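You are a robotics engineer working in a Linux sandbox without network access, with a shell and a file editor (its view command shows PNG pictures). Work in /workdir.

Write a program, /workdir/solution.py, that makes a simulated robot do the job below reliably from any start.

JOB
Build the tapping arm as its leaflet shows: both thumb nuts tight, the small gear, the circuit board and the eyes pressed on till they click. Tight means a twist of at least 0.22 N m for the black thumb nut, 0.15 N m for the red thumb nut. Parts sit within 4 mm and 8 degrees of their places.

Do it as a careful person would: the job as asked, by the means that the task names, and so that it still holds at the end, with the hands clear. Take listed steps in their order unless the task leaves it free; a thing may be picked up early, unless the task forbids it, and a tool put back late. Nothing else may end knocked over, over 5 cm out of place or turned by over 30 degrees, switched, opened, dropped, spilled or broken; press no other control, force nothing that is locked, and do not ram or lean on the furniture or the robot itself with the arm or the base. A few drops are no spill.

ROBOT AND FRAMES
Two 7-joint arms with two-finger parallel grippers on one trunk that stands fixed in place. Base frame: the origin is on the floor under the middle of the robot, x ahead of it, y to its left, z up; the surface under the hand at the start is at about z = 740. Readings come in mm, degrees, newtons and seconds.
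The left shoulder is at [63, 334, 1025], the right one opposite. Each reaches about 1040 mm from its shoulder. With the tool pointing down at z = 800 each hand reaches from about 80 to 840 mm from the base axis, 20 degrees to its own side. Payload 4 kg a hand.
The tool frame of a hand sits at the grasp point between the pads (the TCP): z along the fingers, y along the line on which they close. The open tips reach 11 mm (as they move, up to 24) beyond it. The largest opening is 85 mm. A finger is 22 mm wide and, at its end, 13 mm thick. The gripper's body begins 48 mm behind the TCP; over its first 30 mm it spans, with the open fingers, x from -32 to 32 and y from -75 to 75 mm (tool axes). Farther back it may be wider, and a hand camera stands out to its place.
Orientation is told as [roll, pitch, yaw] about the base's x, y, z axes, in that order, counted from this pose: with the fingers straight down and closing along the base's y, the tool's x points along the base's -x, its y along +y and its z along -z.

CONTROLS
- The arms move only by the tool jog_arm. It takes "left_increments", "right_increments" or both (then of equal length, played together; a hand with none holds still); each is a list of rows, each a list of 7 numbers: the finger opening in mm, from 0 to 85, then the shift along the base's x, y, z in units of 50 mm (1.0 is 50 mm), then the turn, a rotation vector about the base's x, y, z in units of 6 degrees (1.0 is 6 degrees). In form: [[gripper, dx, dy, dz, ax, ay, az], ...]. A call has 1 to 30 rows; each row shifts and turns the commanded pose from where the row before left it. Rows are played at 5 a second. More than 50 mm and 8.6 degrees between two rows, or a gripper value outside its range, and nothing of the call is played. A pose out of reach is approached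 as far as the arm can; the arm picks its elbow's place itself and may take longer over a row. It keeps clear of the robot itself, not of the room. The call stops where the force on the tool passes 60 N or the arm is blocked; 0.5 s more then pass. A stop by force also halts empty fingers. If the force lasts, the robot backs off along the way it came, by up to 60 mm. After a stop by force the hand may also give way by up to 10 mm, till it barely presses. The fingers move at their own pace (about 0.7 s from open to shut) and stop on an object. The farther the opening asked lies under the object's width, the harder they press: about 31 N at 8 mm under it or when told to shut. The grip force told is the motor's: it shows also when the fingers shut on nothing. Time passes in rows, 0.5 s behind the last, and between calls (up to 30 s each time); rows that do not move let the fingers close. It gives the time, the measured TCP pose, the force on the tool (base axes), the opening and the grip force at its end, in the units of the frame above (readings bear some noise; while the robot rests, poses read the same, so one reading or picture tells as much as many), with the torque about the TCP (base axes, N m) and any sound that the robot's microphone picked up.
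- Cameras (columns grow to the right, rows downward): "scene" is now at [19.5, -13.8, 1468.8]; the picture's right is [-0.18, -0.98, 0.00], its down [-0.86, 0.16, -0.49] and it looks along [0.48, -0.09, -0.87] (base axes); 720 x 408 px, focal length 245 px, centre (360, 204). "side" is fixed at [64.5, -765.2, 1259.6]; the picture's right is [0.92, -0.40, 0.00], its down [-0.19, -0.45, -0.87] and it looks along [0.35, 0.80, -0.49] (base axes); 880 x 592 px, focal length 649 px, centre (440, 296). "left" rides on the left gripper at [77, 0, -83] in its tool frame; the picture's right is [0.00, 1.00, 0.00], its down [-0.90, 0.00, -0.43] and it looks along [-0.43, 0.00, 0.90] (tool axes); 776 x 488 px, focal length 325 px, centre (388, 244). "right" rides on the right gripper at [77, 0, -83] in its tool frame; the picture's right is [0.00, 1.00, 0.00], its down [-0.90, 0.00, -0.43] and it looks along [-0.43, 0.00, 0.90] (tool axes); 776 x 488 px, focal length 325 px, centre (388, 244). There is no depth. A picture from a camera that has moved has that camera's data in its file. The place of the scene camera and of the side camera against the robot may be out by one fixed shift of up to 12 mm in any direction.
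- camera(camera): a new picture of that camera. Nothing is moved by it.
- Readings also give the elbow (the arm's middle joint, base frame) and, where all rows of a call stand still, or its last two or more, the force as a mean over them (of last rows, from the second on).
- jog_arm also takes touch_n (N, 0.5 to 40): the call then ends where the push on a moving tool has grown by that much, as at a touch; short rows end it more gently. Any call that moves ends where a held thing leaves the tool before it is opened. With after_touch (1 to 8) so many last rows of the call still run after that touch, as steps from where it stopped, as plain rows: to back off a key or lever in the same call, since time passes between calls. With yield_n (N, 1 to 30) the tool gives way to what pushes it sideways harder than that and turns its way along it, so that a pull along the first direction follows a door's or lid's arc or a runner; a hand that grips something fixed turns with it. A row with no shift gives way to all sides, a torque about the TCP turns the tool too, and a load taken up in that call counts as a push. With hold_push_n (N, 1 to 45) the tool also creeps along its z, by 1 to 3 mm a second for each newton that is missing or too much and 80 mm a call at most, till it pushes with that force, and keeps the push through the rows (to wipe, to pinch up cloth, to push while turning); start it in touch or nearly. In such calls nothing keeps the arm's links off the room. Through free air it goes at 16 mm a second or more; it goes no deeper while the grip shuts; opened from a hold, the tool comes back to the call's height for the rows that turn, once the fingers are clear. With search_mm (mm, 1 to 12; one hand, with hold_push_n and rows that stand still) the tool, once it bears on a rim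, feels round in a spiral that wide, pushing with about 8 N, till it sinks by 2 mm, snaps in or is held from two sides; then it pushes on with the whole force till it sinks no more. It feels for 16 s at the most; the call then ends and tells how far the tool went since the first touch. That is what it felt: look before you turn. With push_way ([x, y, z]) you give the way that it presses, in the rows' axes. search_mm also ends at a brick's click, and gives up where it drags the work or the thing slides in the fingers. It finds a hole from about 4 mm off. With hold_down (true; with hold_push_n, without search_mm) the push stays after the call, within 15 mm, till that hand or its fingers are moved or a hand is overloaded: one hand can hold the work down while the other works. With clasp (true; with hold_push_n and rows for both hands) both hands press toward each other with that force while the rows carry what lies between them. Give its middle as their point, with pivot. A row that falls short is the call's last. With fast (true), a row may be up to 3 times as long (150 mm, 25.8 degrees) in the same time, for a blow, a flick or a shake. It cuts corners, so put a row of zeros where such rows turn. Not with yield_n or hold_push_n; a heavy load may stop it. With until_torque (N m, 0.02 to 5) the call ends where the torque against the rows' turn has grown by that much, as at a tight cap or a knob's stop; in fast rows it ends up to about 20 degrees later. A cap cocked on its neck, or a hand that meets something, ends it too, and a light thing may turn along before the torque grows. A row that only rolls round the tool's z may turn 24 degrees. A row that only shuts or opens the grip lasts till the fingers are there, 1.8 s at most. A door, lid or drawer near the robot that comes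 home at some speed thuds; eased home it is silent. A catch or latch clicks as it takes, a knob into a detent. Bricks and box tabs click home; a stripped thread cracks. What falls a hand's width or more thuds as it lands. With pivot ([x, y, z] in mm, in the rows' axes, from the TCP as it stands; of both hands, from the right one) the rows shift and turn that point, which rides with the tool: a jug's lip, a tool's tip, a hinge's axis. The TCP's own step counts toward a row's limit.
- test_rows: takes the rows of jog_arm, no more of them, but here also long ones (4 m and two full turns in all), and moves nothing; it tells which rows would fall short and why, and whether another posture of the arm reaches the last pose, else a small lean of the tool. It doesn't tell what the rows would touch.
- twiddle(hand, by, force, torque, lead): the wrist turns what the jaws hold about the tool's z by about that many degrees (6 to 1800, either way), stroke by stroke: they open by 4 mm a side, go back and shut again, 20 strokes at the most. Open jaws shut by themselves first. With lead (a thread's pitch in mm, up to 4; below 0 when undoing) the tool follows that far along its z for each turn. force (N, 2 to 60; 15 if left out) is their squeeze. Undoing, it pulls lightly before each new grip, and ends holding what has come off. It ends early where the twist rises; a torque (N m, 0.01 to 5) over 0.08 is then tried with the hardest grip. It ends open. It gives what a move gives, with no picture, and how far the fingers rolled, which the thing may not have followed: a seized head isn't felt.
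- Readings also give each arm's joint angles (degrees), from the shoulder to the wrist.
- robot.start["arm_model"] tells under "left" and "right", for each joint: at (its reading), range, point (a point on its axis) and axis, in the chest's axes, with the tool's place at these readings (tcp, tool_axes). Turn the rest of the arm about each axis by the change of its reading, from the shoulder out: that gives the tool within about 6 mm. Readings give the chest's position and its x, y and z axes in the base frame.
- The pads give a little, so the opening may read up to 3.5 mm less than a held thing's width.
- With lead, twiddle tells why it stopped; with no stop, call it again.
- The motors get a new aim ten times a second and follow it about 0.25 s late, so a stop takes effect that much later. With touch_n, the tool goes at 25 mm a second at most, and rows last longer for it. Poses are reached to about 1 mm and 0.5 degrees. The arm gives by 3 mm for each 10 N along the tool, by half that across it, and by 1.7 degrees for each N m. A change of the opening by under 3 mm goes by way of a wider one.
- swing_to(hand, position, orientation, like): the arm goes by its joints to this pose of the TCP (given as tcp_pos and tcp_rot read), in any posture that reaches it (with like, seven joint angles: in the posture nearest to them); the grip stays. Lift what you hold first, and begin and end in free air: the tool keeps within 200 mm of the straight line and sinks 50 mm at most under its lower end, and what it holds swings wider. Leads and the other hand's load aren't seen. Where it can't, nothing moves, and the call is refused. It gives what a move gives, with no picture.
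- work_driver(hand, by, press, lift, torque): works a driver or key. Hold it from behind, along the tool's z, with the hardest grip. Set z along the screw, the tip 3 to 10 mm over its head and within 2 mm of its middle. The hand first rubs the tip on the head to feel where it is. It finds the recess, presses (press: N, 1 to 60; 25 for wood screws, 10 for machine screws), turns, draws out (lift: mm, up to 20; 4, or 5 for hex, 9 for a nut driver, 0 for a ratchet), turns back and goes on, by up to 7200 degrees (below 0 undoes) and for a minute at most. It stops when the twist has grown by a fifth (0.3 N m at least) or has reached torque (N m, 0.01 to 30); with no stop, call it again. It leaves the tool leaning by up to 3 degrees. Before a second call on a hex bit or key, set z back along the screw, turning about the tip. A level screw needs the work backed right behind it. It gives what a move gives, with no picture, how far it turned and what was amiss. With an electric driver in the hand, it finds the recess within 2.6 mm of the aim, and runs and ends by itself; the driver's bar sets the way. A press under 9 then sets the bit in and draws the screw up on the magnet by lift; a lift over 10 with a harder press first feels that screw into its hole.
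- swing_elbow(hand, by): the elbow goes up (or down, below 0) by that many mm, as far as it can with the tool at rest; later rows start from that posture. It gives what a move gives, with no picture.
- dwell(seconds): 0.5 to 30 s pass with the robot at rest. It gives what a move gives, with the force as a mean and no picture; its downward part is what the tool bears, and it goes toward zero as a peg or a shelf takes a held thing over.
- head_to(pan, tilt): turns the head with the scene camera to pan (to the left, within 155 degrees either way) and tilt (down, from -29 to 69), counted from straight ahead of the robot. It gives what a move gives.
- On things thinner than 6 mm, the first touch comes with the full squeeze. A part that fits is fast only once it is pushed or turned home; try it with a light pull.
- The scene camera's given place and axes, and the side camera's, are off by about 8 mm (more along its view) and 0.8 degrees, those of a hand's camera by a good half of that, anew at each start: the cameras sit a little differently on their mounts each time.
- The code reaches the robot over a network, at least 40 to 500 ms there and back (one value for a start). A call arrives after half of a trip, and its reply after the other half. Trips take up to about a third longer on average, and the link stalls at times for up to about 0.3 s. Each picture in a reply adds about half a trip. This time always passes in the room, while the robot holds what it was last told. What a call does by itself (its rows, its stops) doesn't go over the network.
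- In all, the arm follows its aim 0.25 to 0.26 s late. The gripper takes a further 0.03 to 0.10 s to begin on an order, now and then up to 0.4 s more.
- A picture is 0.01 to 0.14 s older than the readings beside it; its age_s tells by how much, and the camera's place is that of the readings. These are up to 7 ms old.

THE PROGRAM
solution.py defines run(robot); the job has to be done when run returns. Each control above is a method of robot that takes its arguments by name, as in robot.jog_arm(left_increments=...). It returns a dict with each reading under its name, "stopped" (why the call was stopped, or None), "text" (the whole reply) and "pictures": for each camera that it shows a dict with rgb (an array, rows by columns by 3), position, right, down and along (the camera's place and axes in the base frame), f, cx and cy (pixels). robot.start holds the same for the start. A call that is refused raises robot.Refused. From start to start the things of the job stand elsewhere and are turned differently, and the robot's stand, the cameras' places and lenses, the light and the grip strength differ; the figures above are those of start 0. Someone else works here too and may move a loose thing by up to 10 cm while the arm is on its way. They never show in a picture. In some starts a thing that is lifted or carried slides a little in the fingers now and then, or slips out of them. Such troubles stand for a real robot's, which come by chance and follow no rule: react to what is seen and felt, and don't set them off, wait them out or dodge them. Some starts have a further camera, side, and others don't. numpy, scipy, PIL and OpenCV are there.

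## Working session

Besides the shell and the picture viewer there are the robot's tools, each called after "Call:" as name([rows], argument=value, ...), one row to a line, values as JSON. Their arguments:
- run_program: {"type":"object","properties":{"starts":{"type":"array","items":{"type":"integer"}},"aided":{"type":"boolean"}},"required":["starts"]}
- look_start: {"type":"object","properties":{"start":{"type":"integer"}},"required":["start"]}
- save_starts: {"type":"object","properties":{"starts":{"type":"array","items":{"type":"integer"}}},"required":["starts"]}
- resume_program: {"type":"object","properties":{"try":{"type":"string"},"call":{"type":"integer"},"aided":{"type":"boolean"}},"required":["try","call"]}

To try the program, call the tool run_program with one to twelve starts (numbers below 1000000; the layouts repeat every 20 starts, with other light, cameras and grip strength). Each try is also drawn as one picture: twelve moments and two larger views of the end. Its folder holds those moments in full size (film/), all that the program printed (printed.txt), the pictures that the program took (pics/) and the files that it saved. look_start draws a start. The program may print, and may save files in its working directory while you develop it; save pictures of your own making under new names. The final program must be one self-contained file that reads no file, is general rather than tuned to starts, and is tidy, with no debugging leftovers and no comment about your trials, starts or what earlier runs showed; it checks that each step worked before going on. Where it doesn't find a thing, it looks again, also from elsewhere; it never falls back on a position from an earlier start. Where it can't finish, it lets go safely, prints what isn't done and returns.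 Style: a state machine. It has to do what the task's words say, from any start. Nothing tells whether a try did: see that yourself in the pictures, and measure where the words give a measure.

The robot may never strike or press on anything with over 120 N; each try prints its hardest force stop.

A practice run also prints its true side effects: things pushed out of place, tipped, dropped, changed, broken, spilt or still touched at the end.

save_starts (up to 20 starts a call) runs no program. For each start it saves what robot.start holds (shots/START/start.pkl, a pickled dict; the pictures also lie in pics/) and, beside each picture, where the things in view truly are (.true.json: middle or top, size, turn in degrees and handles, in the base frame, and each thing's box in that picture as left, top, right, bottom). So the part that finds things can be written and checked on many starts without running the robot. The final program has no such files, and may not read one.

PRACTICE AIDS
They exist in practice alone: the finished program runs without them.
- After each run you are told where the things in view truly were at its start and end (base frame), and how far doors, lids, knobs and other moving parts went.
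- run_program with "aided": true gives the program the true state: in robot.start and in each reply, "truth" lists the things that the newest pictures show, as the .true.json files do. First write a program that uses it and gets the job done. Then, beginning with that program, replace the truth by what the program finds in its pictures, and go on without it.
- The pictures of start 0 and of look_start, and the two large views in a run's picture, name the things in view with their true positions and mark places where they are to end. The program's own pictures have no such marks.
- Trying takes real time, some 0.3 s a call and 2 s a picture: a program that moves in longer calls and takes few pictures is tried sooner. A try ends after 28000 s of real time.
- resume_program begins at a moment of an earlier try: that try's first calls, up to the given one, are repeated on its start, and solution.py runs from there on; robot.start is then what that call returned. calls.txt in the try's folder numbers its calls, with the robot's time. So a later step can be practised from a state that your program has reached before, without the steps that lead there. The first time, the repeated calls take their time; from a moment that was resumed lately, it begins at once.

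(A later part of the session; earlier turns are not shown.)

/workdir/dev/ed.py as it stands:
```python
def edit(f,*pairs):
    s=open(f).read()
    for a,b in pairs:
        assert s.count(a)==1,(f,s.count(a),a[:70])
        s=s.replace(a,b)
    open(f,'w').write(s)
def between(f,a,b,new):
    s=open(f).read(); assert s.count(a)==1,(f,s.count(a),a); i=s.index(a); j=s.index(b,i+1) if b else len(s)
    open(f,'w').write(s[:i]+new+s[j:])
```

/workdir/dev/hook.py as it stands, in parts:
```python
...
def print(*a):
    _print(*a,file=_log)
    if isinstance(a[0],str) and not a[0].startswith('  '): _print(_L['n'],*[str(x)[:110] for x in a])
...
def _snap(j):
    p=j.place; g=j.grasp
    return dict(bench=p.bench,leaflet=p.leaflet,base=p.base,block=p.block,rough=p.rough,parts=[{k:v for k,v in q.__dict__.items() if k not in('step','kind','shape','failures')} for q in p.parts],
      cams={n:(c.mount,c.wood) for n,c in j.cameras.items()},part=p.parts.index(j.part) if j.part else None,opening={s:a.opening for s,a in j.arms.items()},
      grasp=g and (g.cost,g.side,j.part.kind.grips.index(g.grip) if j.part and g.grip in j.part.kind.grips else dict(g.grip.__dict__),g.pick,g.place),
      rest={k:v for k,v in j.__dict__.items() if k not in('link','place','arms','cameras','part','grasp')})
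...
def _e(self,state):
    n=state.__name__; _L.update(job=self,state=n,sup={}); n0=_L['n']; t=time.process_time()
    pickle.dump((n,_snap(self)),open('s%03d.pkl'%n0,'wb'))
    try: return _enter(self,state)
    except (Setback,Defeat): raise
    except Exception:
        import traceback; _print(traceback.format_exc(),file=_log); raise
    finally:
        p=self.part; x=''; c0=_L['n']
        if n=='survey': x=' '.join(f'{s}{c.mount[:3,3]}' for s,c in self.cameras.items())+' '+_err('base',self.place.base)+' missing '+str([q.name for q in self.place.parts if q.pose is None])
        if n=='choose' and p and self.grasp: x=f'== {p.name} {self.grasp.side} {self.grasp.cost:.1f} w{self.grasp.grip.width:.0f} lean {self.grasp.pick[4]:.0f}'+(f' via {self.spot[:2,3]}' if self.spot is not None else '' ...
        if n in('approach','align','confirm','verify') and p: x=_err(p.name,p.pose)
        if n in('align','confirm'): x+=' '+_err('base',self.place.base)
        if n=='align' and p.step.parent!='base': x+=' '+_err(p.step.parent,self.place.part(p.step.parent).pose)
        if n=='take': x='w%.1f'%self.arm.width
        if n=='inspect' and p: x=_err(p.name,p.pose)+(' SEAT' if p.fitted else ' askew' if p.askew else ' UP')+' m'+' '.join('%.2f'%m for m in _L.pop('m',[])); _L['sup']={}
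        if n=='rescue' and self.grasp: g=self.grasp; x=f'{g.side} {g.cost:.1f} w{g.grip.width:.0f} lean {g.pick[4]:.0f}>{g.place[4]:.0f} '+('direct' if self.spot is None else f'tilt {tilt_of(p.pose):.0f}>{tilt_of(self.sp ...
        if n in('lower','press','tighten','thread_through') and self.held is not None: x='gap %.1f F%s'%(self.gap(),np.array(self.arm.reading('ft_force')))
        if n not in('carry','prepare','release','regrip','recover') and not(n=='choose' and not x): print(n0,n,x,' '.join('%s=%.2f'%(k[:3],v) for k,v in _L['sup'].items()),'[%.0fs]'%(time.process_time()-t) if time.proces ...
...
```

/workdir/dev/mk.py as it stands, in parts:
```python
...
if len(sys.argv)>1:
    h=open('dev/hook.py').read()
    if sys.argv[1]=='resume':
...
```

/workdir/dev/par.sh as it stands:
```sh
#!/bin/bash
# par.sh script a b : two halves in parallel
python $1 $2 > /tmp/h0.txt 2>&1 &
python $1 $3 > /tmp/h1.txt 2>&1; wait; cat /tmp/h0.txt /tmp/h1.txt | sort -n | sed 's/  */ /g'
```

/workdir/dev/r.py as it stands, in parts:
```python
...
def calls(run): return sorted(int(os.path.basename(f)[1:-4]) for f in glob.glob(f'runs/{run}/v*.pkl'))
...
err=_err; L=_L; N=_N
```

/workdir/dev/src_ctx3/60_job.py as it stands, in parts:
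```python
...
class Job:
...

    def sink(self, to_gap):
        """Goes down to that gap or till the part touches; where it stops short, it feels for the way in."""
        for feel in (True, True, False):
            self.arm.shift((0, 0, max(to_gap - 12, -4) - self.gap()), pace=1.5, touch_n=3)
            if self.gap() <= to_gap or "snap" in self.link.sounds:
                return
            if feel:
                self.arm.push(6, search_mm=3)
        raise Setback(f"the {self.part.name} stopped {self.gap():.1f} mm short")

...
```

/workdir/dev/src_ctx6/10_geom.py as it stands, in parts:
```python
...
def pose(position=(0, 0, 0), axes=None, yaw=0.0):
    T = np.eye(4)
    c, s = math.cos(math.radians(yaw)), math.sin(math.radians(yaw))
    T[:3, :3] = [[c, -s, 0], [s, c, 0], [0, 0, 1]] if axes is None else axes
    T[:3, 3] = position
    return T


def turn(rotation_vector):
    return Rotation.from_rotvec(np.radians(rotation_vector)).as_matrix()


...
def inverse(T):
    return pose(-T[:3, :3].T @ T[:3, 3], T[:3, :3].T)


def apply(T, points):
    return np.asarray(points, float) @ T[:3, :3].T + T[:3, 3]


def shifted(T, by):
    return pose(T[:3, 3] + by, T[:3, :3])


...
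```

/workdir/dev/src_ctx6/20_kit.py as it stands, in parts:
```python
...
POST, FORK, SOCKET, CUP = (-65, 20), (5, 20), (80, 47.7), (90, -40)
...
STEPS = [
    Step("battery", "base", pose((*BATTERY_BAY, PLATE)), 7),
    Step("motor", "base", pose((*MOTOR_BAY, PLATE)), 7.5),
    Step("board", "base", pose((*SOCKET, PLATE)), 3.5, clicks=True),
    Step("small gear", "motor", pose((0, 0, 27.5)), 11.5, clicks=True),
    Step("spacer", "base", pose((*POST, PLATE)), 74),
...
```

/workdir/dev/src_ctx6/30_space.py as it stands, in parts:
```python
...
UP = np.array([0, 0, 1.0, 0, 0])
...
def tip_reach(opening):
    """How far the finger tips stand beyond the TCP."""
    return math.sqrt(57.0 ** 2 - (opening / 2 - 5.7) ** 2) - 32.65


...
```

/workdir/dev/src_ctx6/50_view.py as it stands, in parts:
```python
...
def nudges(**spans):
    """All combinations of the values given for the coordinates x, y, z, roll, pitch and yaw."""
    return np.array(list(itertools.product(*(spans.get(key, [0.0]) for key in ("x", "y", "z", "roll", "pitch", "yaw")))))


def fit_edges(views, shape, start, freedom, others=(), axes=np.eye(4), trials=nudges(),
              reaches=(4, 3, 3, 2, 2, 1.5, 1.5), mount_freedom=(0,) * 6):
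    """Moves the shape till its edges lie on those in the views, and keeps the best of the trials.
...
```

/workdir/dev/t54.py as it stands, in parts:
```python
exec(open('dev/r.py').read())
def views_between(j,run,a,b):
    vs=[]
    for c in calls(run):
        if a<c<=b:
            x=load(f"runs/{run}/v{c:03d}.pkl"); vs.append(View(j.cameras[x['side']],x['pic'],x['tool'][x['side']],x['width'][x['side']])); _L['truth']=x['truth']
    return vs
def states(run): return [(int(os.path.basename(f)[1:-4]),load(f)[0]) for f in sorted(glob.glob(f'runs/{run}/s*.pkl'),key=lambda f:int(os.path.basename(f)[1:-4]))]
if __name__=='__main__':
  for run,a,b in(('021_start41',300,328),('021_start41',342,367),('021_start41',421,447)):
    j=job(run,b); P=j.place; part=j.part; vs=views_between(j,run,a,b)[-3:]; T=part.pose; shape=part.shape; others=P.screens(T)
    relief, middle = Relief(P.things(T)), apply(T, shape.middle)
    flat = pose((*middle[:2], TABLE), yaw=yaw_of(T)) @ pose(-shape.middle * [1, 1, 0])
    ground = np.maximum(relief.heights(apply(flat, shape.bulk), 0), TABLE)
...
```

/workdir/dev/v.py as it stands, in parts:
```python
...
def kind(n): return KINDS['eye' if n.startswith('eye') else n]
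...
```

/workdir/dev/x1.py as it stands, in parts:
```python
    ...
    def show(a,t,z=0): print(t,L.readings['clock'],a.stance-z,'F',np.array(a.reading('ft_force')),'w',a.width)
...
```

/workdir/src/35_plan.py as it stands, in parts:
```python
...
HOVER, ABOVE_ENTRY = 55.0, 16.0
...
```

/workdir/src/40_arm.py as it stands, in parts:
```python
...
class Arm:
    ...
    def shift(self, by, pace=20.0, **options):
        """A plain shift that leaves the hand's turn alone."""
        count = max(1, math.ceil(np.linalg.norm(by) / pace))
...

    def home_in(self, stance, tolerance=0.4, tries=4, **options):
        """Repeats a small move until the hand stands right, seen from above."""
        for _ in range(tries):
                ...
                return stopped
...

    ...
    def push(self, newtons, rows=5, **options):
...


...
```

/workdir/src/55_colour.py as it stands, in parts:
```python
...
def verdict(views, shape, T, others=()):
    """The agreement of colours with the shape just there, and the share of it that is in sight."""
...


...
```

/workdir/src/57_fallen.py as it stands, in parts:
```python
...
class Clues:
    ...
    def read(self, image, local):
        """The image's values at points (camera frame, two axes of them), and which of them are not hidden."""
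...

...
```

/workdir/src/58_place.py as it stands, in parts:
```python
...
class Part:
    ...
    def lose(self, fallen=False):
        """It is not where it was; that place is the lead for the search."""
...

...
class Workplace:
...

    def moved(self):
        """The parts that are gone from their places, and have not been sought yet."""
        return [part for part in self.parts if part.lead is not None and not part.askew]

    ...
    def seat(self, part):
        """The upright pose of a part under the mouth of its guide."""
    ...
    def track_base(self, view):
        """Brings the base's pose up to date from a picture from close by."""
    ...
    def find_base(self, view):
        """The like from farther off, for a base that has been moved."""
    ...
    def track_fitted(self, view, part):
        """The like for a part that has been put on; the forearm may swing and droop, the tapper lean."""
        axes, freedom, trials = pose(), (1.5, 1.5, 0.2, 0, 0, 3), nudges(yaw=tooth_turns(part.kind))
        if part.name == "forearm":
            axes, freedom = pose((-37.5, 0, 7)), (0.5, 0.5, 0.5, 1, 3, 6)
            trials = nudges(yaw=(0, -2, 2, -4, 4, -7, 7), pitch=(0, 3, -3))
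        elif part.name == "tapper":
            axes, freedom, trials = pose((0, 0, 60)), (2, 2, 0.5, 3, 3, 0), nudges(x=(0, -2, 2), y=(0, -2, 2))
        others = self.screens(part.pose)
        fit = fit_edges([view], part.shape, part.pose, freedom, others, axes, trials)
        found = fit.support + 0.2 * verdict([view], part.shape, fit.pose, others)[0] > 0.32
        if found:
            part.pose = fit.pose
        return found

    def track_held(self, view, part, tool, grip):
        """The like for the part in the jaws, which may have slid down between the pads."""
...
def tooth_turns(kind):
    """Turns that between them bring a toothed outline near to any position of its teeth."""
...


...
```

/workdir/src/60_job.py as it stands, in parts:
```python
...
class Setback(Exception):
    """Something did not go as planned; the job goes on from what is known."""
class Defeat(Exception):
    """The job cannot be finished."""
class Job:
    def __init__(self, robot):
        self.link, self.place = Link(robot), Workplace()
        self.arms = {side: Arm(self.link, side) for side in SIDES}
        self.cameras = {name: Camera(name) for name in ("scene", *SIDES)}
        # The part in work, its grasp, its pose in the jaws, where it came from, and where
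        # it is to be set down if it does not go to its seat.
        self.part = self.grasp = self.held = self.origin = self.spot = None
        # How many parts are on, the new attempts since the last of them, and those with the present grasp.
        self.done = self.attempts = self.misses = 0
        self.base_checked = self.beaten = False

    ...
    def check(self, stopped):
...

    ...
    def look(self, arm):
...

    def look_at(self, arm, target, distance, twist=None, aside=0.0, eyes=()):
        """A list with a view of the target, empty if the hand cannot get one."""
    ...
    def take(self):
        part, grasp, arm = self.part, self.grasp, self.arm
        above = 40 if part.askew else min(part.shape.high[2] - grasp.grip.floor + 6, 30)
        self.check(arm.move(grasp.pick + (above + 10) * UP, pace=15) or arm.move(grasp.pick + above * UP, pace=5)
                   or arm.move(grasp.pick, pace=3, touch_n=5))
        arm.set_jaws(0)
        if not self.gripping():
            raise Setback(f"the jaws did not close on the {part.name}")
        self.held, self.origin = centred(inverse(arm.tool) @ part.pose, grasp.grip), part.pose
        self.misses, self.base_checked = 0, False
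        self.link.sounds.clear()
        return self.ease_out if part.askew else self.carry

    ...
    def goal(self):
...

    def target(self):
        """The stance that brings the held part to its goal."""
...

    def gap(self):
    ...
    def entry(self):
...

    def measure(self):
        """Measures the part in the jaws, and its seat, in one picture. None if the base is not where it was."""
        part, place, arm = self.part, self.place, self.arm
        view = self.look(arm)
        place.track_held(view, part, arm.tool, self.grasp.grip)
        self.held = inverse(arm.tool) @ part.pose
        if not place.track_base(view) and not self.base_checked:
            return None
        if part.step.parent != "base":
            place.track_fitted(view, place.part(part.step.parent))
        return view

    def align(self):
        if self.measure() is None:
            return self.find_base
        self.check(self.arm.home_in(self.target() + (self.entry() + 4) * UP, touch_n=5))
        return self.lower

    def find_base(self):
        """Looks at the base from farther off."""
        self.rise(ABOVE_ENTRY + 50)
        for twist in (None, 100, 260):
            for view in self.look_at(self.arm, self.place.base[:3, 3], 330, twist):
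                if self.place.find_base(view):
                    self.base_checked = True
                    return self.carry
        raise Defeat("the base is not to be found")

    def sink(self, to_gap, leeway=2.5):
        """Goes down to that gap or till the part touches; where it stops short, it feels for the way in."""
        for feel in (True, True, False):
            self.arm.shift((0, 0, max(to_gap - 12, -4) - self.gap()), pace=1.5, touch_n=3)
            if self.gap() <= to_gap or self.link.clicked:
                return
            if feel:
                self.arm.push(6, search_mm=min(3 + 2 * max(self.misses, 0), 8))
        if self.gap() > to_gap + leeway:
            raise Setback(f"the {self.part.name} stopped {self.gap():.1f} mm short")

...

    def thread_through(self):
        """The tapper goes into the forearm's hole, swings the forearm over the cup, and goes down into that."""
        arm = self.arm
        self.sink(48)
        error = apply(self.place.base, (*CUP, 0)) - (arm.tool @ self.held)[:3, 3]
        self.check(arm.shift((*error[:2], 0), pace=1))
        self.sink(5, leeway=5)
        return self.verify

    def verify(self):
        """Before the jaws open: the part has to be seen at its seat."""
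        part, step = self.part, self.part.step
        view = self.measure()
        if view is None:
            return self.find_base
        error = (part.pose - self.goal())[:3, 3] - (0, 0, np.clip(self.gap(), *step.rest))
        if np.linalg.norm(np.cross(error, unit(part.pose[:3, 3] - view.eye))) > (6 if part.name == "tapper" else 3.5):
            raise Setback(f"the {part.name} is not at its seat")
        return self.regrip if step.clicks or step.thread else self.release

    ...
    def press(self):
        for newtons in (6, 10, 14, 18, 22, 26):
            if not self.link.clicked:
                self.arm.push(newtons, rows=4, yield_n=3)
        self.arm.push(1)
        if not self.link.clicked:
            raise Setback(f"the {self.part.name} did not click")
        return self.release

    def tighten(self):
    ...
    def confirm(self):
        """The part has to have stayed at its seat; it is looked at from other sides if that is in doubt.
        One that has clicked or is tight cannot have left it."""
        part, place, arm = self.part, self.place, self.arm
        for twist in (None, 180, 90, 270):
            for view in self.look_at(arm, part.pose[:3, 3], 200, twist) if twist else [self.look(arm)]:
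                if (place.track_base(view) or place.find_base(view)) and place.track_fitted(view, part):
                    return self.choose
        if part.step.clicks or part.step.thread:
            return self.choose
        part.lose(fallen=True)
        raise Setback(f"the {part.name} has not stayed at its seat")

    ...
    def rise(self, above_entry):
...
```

```bash
cd /workdir && cp -r src dev/src_ctx7 && python - <<'E'
exec(open('dev/ed.py').read())
J='src/60_job.py'; P='src/58_place.py'
between(J,'    def measure(self):','    def sink(self','''    def measure(self):
        """Measures the part in the jaws, the base and the part's parent in one picture. Gives the
        view, and whether base and parent can be relied on."""
        part, place, arm = self.part, self.place, self.arm
        view = self.look(arm)
        place.track_held(view, part, arm.tool, self.grasp.grip)
        self.held = inverse(arm.tool) @ part.pose
        return view, place.track_base(view) or self.seat_checked, place.track_parent(view, part) or self.seat_checked

    def align(self):
        _, base_seen, parent_seen = self.measure()
        if not (base_seen and parent_seen):
            return self.find_seat
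        self.check(self.arm.home_in(self.target() + (self.entry() + 4) * UP, touch_n=5))
        return self.lower

    def find_seat(self):
        """Looks at base and parent from farther off. A parent that is gone has to be put on again first."""
        place, base_seen = self.place, False
        self.rise(ABOVE_ENTRY + 50)
        for twist in (None, 100, 260):
            for view in self.look_at(self.arm, place.base[:3, 3], 240 if base_seen else 330, twist):
                if place.track_base(view) or place.find_base(view):
                    base_seen, self.seat_checked = True, place.track_parent(view, self.part)
                if self.seat_checked:
                    return self.carry
        if not base_seen:
            raise Defeat("the base is not to be found")
        place.parent(self.part).lose(fallen=True)
        return self.take_back

''')
between(J,'    def thread_through(self):','        error = (part.pose - self.goal())','''    def thread_through(self):
        """The tapper goes into the forearm's hole, swings the forearm over the cup, and goes down into that.
        Once in, it is not drawn out again, as it would take the forearm along."""
        arm = self.arm
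        self.sink(48)
        error = apply(self.place.base, (*CUP, 0)) - (arm.tool @ self.held)[:3, 3]
        arm.shift((*error[:2], 0), pace=1)
        arm.shift((0, 0, -4 - self.gap()), pace=1.5, touch_n=3)
        if self.gap() > 10 and arm.width > 2:
            arm.push(7, yield_n=2)
        return self.release

    def verify(self):
        """Before the jaws open: the part has to be seen at its seat."""
        part, step = self.part, self.part.step
        view, base_seen, _ = self.measure()
        if not base_seen:
            return self.find_seat
''')
edit(J,('> (6 if part.name == "tapper" else 3.5):','> 3.5:'),
 ('self.base_checked = self.beaten = False','self.seat_checked = self.beaten = False'),
 ('self.misses, self.base_checked = 0, False','self.misses, self.seat_checked = 0, False'),
 ('''            if not self.link.clicked:
                self.arm.push(newtons, rows=4, yield_n=3)
        self.arm.push(1)
        if not self.link.clicked:
''','''            if not self.link.clicked:
                self.arm.push(newtons, rows=4, yield_n=3)
            if not self.link.clicked and self.gap() < -12:
                raise Setback(f"the {self.part.name} met nothing")
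        self.arm.push(1)
        if not self.link.clicked:
'''),
 ('''                if (place.track_base(view) or place.find_base(view)) and place.track_fitted(view, part):
                    return self.choose
''','''                if ((place.track_base(view) or place.find_base(view)) and place.track_fitted(view, part)
                        and (part.step.clicks or place.track_parent(view, part))):
                    return self.choose
'''),
 ('def sink(self, to_gap, leeway=2.5):','def sink(self, to_gap):'),('to_gap + leeway:','to_gap + 2.5:'))
edit(P,('''    def moved(self):''','''    def parent(self, part):
        """The part that carries its seat; None if the base does."""
        return None if part.step.parent == "base" else self.part(part.step.parent)

    def moved(self):'''),
 ('''        found = fit.support + 0.2 * verdict([view], part.shape, fit.pose, others)[0] > 0.32
        if found:
            part.pose = fit.pose
        return found
''','''        found = fit.support > 0.3 and fit.support + 0.2 * verdict([view], part.shape, fit.pose, others)[0] > 0.4
        if found:
            part.pose = fit.pose
        return found

    def track_parent(self, view, part):
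        """The like for the part's parent. One that a nut holds is there even if it does not show."""
        parent = self.parent(part)
        if parent is None or self.track_fitted(view, parent):
            return True
        return any(step.thread for step in STEPS[STEPS.index(parent.step):STEPS.index(part.step)])
'''))
edit('dev/hook.py',("    pickle.dump((n,_snap(self))","    if self.link.readings.get('clock',0)>2600 and not self.beaten: raise Defeat('dev cutoff')\n    pickle.dump((n,_snap(self))"))
E
grep -h " press " runs/02[01]_*/log.txt | awk '{print $4}' | sort -n | uniq -c | head -8; grep -h " press " runs/02[01]_*/log.txt | wc -l; grep -n "clock" runs/021_start39/calls.txt | head -2; head -c 600 runs/021_start39/calls.txt
```

```text
      1 -67.9
      1 -67.2
      1 -67.1
      2 -67.0
      1 -66.9
      2 -66.8
      3 -66.7
      1 -66.6
32
1 1.7 s jog_arm
2 4.5 s swing_to
3 7.6 s jog_arm
4 8.4 s jog_arm
5 11.0 s swing_to
6 14.0 s jog_arm
7 14.2 s camera
8 17.1 s test_rows
9 18.0 s jog_arm
10 23.7 s jog_arm
11 23.9 s camera
12 24.3 s test_rows
13 25.2 s jog_arm
14 28.0 s jog_arm
15 28.2 s camera
16 28.6 s test_rows
17 29.5 s jog_arm
18 32.3 s jog_arm
19 32.5 s camera
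20 33.0 s test_rows
21 33.8 s jog_arm
22 36.7 s jog_arm
23 37.0 s camera
24 37.4 s test_rows
25 38.3 s jog_arm
26 41.2 s jog_arm
27 41.3 s camera
28 41.7 s test_rows
29 42.6 s jog_arm
30 45.3 s jog_arm
31 45.4 s camera
32 45.9 s test_rows
33 46.9 s jog_arm
34 53.3 s 
```

```bash
cd /workdir && grep -h "^[0-9]* press " runs/02[01]_*/log.txt | awk '{print $4}' | sort -n | awk '{a[NR]=$1} END{print NR, a[1],a[15],a[16],a[17],a[18],a[19],a[20],a[int(NR/2)],a[NR-2],a[NR-1],a[NR]}'; grep -h "END clock" runs/02[01]_*/log.txt | awk '{printf "%s/%s ", $3,$5}'; echo; cat > dev/t58.py <<'E'
__name__='x'; exec(open('dev/t54.py').read())
import time
def tracked(view,part,tool,grip,pitches):
    pinch, fits = tool @ pose((0, 0, tip_reach(grip.width) - 8)), []
    for pitch,slide in pitches:
        T, play = pinch@pose(axes=turn([0,pitch,0]))@inverse(pinch)@shifted(part.pose, (0, 0, -slide)), 0.3 if slide else 1.0
        freedom = play, 0.3, 1.3 - 0.8 * play, 0.5, 5 if part.askew else 3 if pitch else 2, 10 if part.kind.teeth else 1
        trials = nudges(x=(0,) if slide else (0, -2, 2), yaw=tooth_turns(part.kind), pitch=(0, -3, 3, -6, 6) if part.askew else (0,))
        fits.append((fit_edges([view], part.shape, T, freedom, (), inverse(T) @ pinch, trials),pitch,slide))
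    return max(fits, key=lambda fit: fit[0].support)
for run in sorted(os.path.basename(r) for r in glob.glob('runs/02[01]_*'))[int(sys.argv[1])::2]:
    st=dict(states(run)); n=0
    for c in calls(run):
        if c>700 or st.get(c-1) not in('align','verify'): continue
        j,v,d=view(run,c); part=j.part; tool=d['tool'][j.grasp.side]
        a=tracked(v,part,tool,j.grasp.grip,[(0,s) for s in(0,4.5,7,9.5,12)]); n+=1
        if a[0].support<0.45:
            b=tracked(v,part,tool,j.grasp.grip,[(p,s) for p in(-18,-12,-6,6,12,18) for s in(0,4.5,7)])
            print(run[2]+run[9:],c,st[c-1],part.name,'%.2f/%d s%g'%(a[0].support,a[0].count,a[2]),err(part.name,a[0].pose).split(':')[1],'| %.2f/%d p%d s%g'%(b[0].support,b[0].count,b[1],b[2]),err(part.name,b[0].pose).split(':')[1] if b[0].support>a[0].support+.04 else '')
E
time dev/par.sh dev/t58.py 0 1 | awk -F'|' '{split($1,a," "); print}' > /tmp/t58.txt; wc -l /tmp/t58.txt; grep -E "\|.*\[" /tmp/t58.txt | head -40
```

```text
32 -67.9 -57.0 -56.6 -56.4 -56.3 -31.0 -29.9 -56.6 -0.1 0.1 0.3
1682.3/573 1137.1/391 1144.8/394 1230.6/393 1099.8/427 1082.4/385 1444.1/454 1087.1/401 1144.7/426 1111.5/391 1170.4/422 380.2/201 1496.1/527 1763.6/661 2033.1/762 4090.3/1745 1331.3/431 1190.4/396 
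73 /tmp/t58.txt
010 107 align motor 0.38/78 s0 [-1.2 0.6 -0.8] y-0.2 | 0.48/88 p-12 s0 [-1.4 0.4 -1.2] y-0.2 t12/0
010 318 align tapper 0.28/45 s0 [ 1. -1.2 -9.4] t1/1 | 0.38/23 p-18 s0 [ 7.6 -9.9 -8.1] t17/1
010 326 verify tapper 0.28/51 s4.5 [ 0.7 0. -14.7] t2/1 | 0.36/22 p-18 s0 [ 7.7 -9. -8.7] t16/1
010 88 align battery 0.38/105 s0 [-0.8 0.6 -0.2] y0.6 t2/0 | 0.46/105 p12 s0 [ 2. 0.5 -0.1] y0.5 t8/0
010 93 verify battery 0.41/115 s0 [ 0.8 -0.1 -0.2] y0.2 t3/2 | 0.56/128 p6 s0 [ 0.2 -0.1 -0.1] y0.3 t4/2
10 89 align battery 0.40/115 s0 [-0.4 0.3 -0.6] y-0.4 | 0.48/121 p-18 s0 [-4.5 0.4 0.1] y-0.3 t18/0
12 336 verify tapper 0.36/49 s0 [-0.6 -0.4 0.3] | 0.42/19 p-18 s0 [-2.5 9.9 1.7] t17/0
12 89 align battery 0.44/102 s0 [-0.7 -0.1 -1. ] y1.0 t2/0 | 0.54/125 p12 s0 [-1. -0.3 -1.2] y0.6 t10/0
15 114 verify motor 0.29/60 s4.5 [-0.6 0.5 -5.8] y-0.9 t4/1 | 0.33/55 p6 s4.5 [-0.7 0.5 -6. ] y-0.9 t4/1
15 89 align battery 0.43/120 s0 [ 0. 0.4 -0.9] y0.3 | 0.50/113 p6 s0 [ 0.1 0.4 -0.9] y0.5
016 324 verify tapper 0.30/38 s0 [ 0.4 1.7 -0.4] t2/2 | 0.37/17 p-12 s0 [-4.9 -4.9 0. ] t13/2
017 117 verify motor 0.22/34 s0 [-1. 0.9 -0.2] y-1.0 t1/1 | 0.29/46 p18 s4.5 [-0.6 0.4 -3.3] y-0.1 t15/1
020 315 verify tapper 0.24/37 s7 [ 0.3 0.6 -7. ] | 0.30/28 p-12 s0 [-8.8 -0.2 0.8] t14/0
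025 116 verify motor 0.27/52 s0 [-0.8 -0.3 -1.1] y-0.1 t1/2 | 0.33/66 p-6 s0 [-0.3 -0.3 -0.8] y0.1 t8/2
025 129 verify motor 0.29/56 s0 [-1.2 -0.3 -1.6] y0.1 t1/1 | 0.33/67 p-6 s0 [-0.4 -0.3 -1. ] y0.0 t4/1
025 351 verify tapper 0.25/34 s0 [ 0.2 -0.7 -0.3] t3/3 | 0.32/25 p-12 s0 [-1.1 -8. -0.1] t10/3
026 320 verify tapper 0.18/23 s0 [-1.2 -1. -0.9] t4/0 | 0.35/17 p-12 s0 [-4.6 -4.5 -0.4] t11/0
032 323 verify tapper 0.32/42 s0 [ 0.7 -0.4 -0.5] t1/1 | 0.39/20 p-18 s0 [ 7.1 -8.9 0.6] t16/1
034 110 align motor 0.39/85 s0 [-0.7 0.5 -0.6] y-0.4 | 0.57/96 p-18 s4.5 [-3.1 0.7 -3.8] y-0.5 t19/0
034 148 align small gear 0.43/45 s4.5 [ 0.3 0.2 -5.6] | 0.47/49 p12 s4.5 [ 1.4 0.5 -4.7] t10/0
034 153 verify small gear 0.45/47 s0 [-0.2 -0.2 -4.6] t0/1 | 0.49/52 p-12 s0 [-1.5 -0.5 -3.5] t10/1
034 331 verify tapper 0.25/34 s0 [-0. -0.4 -0.1] t1/2 | 0.33/14 p-18 s0 [ -4.4 -10.9 0.7] t16/2
112 107 align motor 0.38/74 s0 [-0.7 0.2 -0.4] y0.2 | 0.48/74 p6 s0 [-0.5 0.2 0. ] y0.7
112 316 verify tapper 0.37/53 s0 [ 0.1 -0.8 -0.3] t1/1 | 0.45/33 p-18 s7 [-1.4 11.9 -6.2] t17/1
112 88 align battery 0.39/111 s0 [-0.2 0.1 -0.1] y0.6 | 0.47/120 p-18 s0 [ 1.1 0.4 -0. ] y0.5 t16/0
112 92 verify battery 0.40/111 s0 [-2.4 -0.3 -0.3] y-0.2 t2/1 | 0.49/112 p6 s0 [ 0.4 0.3 -0.5] y-0.3 t2/1
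135 110 align motor 0.38/62 s0 [-0.7 -0.6 0.7] y-0.3 t0/1 | 0.44/88 p-6 s0 [-0.2 -0.7 0.3] y-0.4 t3/1
135 117 verify motor 0.15/30 s0 [-0.4 -0.7 -0.4] y-0.9 t2/0 | 0.25/50 p-6 s0 [ 1.2 -1.1 0.2] y-0.7 t7/0
135 420 verify tapper 0.38/51 s0 [ 0.3 -0.4 0. ] t1/1 | 0.43/21 p-18 s0 [-5.7 7. 1.3] t16/1
138 181 align battery 0.41/94 s0 [1.9 0. 2.2] y0.4 t2/3 | 0.46/138 p-6 s7 [-2.1 1. -3.5] y0.2 t12/3
138 590 verify tapper 0.14/22 s12 [ 0.4 -0.5 -9.5] t1/2 | 0.38/16 p-18 s0 [-8.7 -3.6 4. ] t17/2
139 196 verify motor 0.26/42 s0 [-1.3 0.4 -0.6] y0.2 t0/1 | 0.32/49 p6 s0 [ 0.6 0.6 -0.8] y0.1 t8/1
139 627 align forearm 0.25/103 s9.5 [ 0.2 0.3 -2. ] y-0.3 t1/13 | 0.38/123 p-18 s0 [-0.5 -0. 3.7] y0.5 t16/13
139 640 align forearm 0.28/122 s9.5 [ 0.1 0.1 -9.7] y-0.6 t1/16 | 0.46/169 p-12 s0 [-0.2 0.3 -2.6] y-0.0 t12/16
139 699 verify tapper 0.27/36 s0 [-0.6 -0.4 0.1] t1/1 | 0.37/17 p-18 s0 [-10.6 -1.9 1.9] t16/1
141 91 align battery 0.45/103 s0 [-0.4 -0.1 -0.7] y0.1 | 0.52/119 p6 s0 [-0.7 -0.1 -0.5] y-0.3 t9/0
143 117 verify motor 0.45/91 s0 [-0.7 0.3 -1.9] y0.1 t1/1 | 0.55/90 p-12 s0 [-0.9 0.5 -1.5] y0.2 t13/1
143 352 verify tapper 0.27/42 s12 [ -0.5 -1.2 -12.7] t2/4 | 0.35/15 p-18 s0 [ -1.7 -11. 0.4] t15/4
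143 90 align battery 0.42/120 s0 [ 0.4 -0.2 -0.7] y0.3 | 0.47/109 p12 s0 [-0.7 -0.1 -0.5] y0.4 t17/0
real	1m34.854s
user	2m37.952s
sys	0m4.318s
```

```bash
cd /workdir && awk '$1>=612 && $1<=690 || ($1==">" && $2>=612 && $2<=690)' runs/021_start39/log.txt | cut -c1-170 | head -50
```

```text
612 choose == forearm left 6.8 w20 lean 8  
612 approach forearm:[-0.2 -0.6  0. ] y0.4 for=0.62 
619 take w20.0  
626 align forearm:[ 0.2  0.3 -2. ] y-0.3 t1/13 base:[-0.2 -0.1  0.3] y0.1 upper arm:[1.  0.8 0.4] y-0.2 for=0.25 bas=0.43 upp=0.00 
    > 632 jog_arm TOUCH 
    > 633 jog_arm SEARCHED 
    > 634 jog_arm TOUCH 
    > 635 jog_arm SEARCHED 
    > 636 jog_arm TOUCH 
631 lower gap 6.4 F[0.  0.5 0.6]  
639 align forearm:[ 0.1  0.1 -9.7] y-0.6 t1/16 base:[-0.3 -0.4  0.3] y0.1 upper arm:[0.9 0.6 0.4] y-0.1 for=0.28 bas=0.41 upp=0.00 
    > 643 jog_arm TOUCH 
    > 644 jog_arm SEARCHED 
642 lower gap -2.3 F[-0.7  0.1  2.5]  
645 verify forearm:[  0.2  -0.8 -11.3] y-0.8 t2/15 for=0.30 bas=0.45 upp=0.08 
647 take_back   
    > 650 jog_arm TOUCH 
649 set_down   
652 choose == forearm left 7.4 w20 lean -8  
652 approach forearm:[-1.  -0.4  0. ] y0.4 for=0.47 
657 take w20.3  
664 align forearm:[ 0.6 -0.1  0. ] y-0.2 t1/1 base:[-0.2  0.2  0.3] y0.4 upper arm:[0.7 0.4 0.5] y-0.3 for=0.44 bas=0.36 upp=0.59 
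    > 670 jog_arm TOUCH 
    > 671 jog_arm SEARCHED 
    > 672 jog_arm TOUCH 
669 lower gap 0.2 F[0.1 0.3 0.6]  
672 verify forearm:- for=0.51 bas=0.41 upp=0.53 
675 confirm forearm:[ 0.1 -0.2  0. ] y0.2 t3/4 base:[-0.4 -0.1  0.3] y0.3 bas=0.47 for=0.51 
676 choose == tapper right 0.0 w16 lean 0  
676 approach tapper:[1.1 0.9 0. ] tap=0.33 
683 take w15.8  
690 align tapper:[-0.8  0.1  0. ] t2/0 base:[-0.3 -0.1  0.3] y0.2 forearm:[0.1 0.1 0.1] y0.3 t3/4 tap=0.73 bas=0.51 for=0.61 
```

```bash
cd /workdir && cat > dev/t59.py <<'E'
__name__='x'; exec(open('dev/t54.py').read())
_f=fit_edges; last=[]
def fit_edges(*a,**k):
    f=_f(*a,**k); last.append(f.support); return f
out={}
for run in sorted(os.path.basename(r) for r in glob.glob('runs/02[01]_*'))[int(sys.argv[1])::2]:
    st=dict(states(run))
    for c in calls(run):
        s=st.get(c-1)
        if c>720 or s not in('align','confirm'): continue
        j,v,d=view(run,c); part=j.part; P=j.place
        if s=='align' and part.name not in('small gear','tapper') or s=='confirm' and part.step.clicks: continue
        b=P.track_base(v)
        if s=='confirm':
            ok=P.track_fitted(v,part); out.setdefault((s,part.name),[]).append('%.2f'%last[-1]+('' if ok else '!'+run[2]+run[9:]))
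        if P.parent(part) and part.name in('small gear','tapper'):
            ok=P.track_parent(v,part); out.setdefault((s,'parent of '+part.name),[]).append('%.2f'%last[-1]+('' if ok else '!'+run[2]+run[9:]))
for k,x in out.items(): print(*k,*sorted(x)[:5],len(x))
E
dev/par.sh dev/t59.py 0 1
```

```text
align parent of small gear 0.00!034 0.27!138 0.41 0.48 0.48 8
align parent of small gear 0.38 0.42 0.43 0.46 0.53 10
align parent of tapper 0.10!010 0.59 0.61 0.64 0.66 9
align parent of tapper 0.51 0.58 0.60 0.62 0.63 7
confirm battery 0.35 0.45 0.55 0.60 0.60 9
confirm battery 0.53 0.57 0.62 0.64 0.66 8
confirm big gear 0.57 0.75 0.77 0.80 0.80 9
confirm big gear 0.66 0.74 0.77 0.82 0.82 8
confirm black nut 0.40 0.44 0.47 0.49 0.52 7
confirm black nut 0.43 0.44 0.46 0.47 0.49 9
confirm forearm 0.39 0.49 0.51 0.54 0.55 9
confirm forearm 0.49 0.50 0.51 0.56 0.56 7
confirm motor 0.39 0.41 0.41 0.42 0.46 9
confirm motor 0.45 0.48 0.48 0.51 0.51 8
confirm parent of tapper 0.53 0.54 0.56 0.56 0.56 7
confirm parent of tapper 0.54 0.56 0.57 0.59 0.59 8
confirm red nut 0.38 0.43 0.48 0.50 0.51 7
confirm red nut 0.41 0.45 0.47 0.48 0.49 8
confirm ring 0.44 0.52 0.55 0.56 0.57 7
confirm ring 0.52 0.55 0.56 0.57 0.58 9
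confirm spacer 0.40 0.55 0.62 0.63 0.64 7
confirm spacer 0.49 0.58 0.64 0.64 0.67 7
confirm tapper 0.38 0.38 0.42 0.45 0.46 8
confirm tapper 0.38 0.39 0.42 0.44 0.46 7
confirm upper arm 0.38 0.42 0.45 0.51 0.57 7
confirm upper arm 0.48 0.51 0.52 0.53 0.53 9
```

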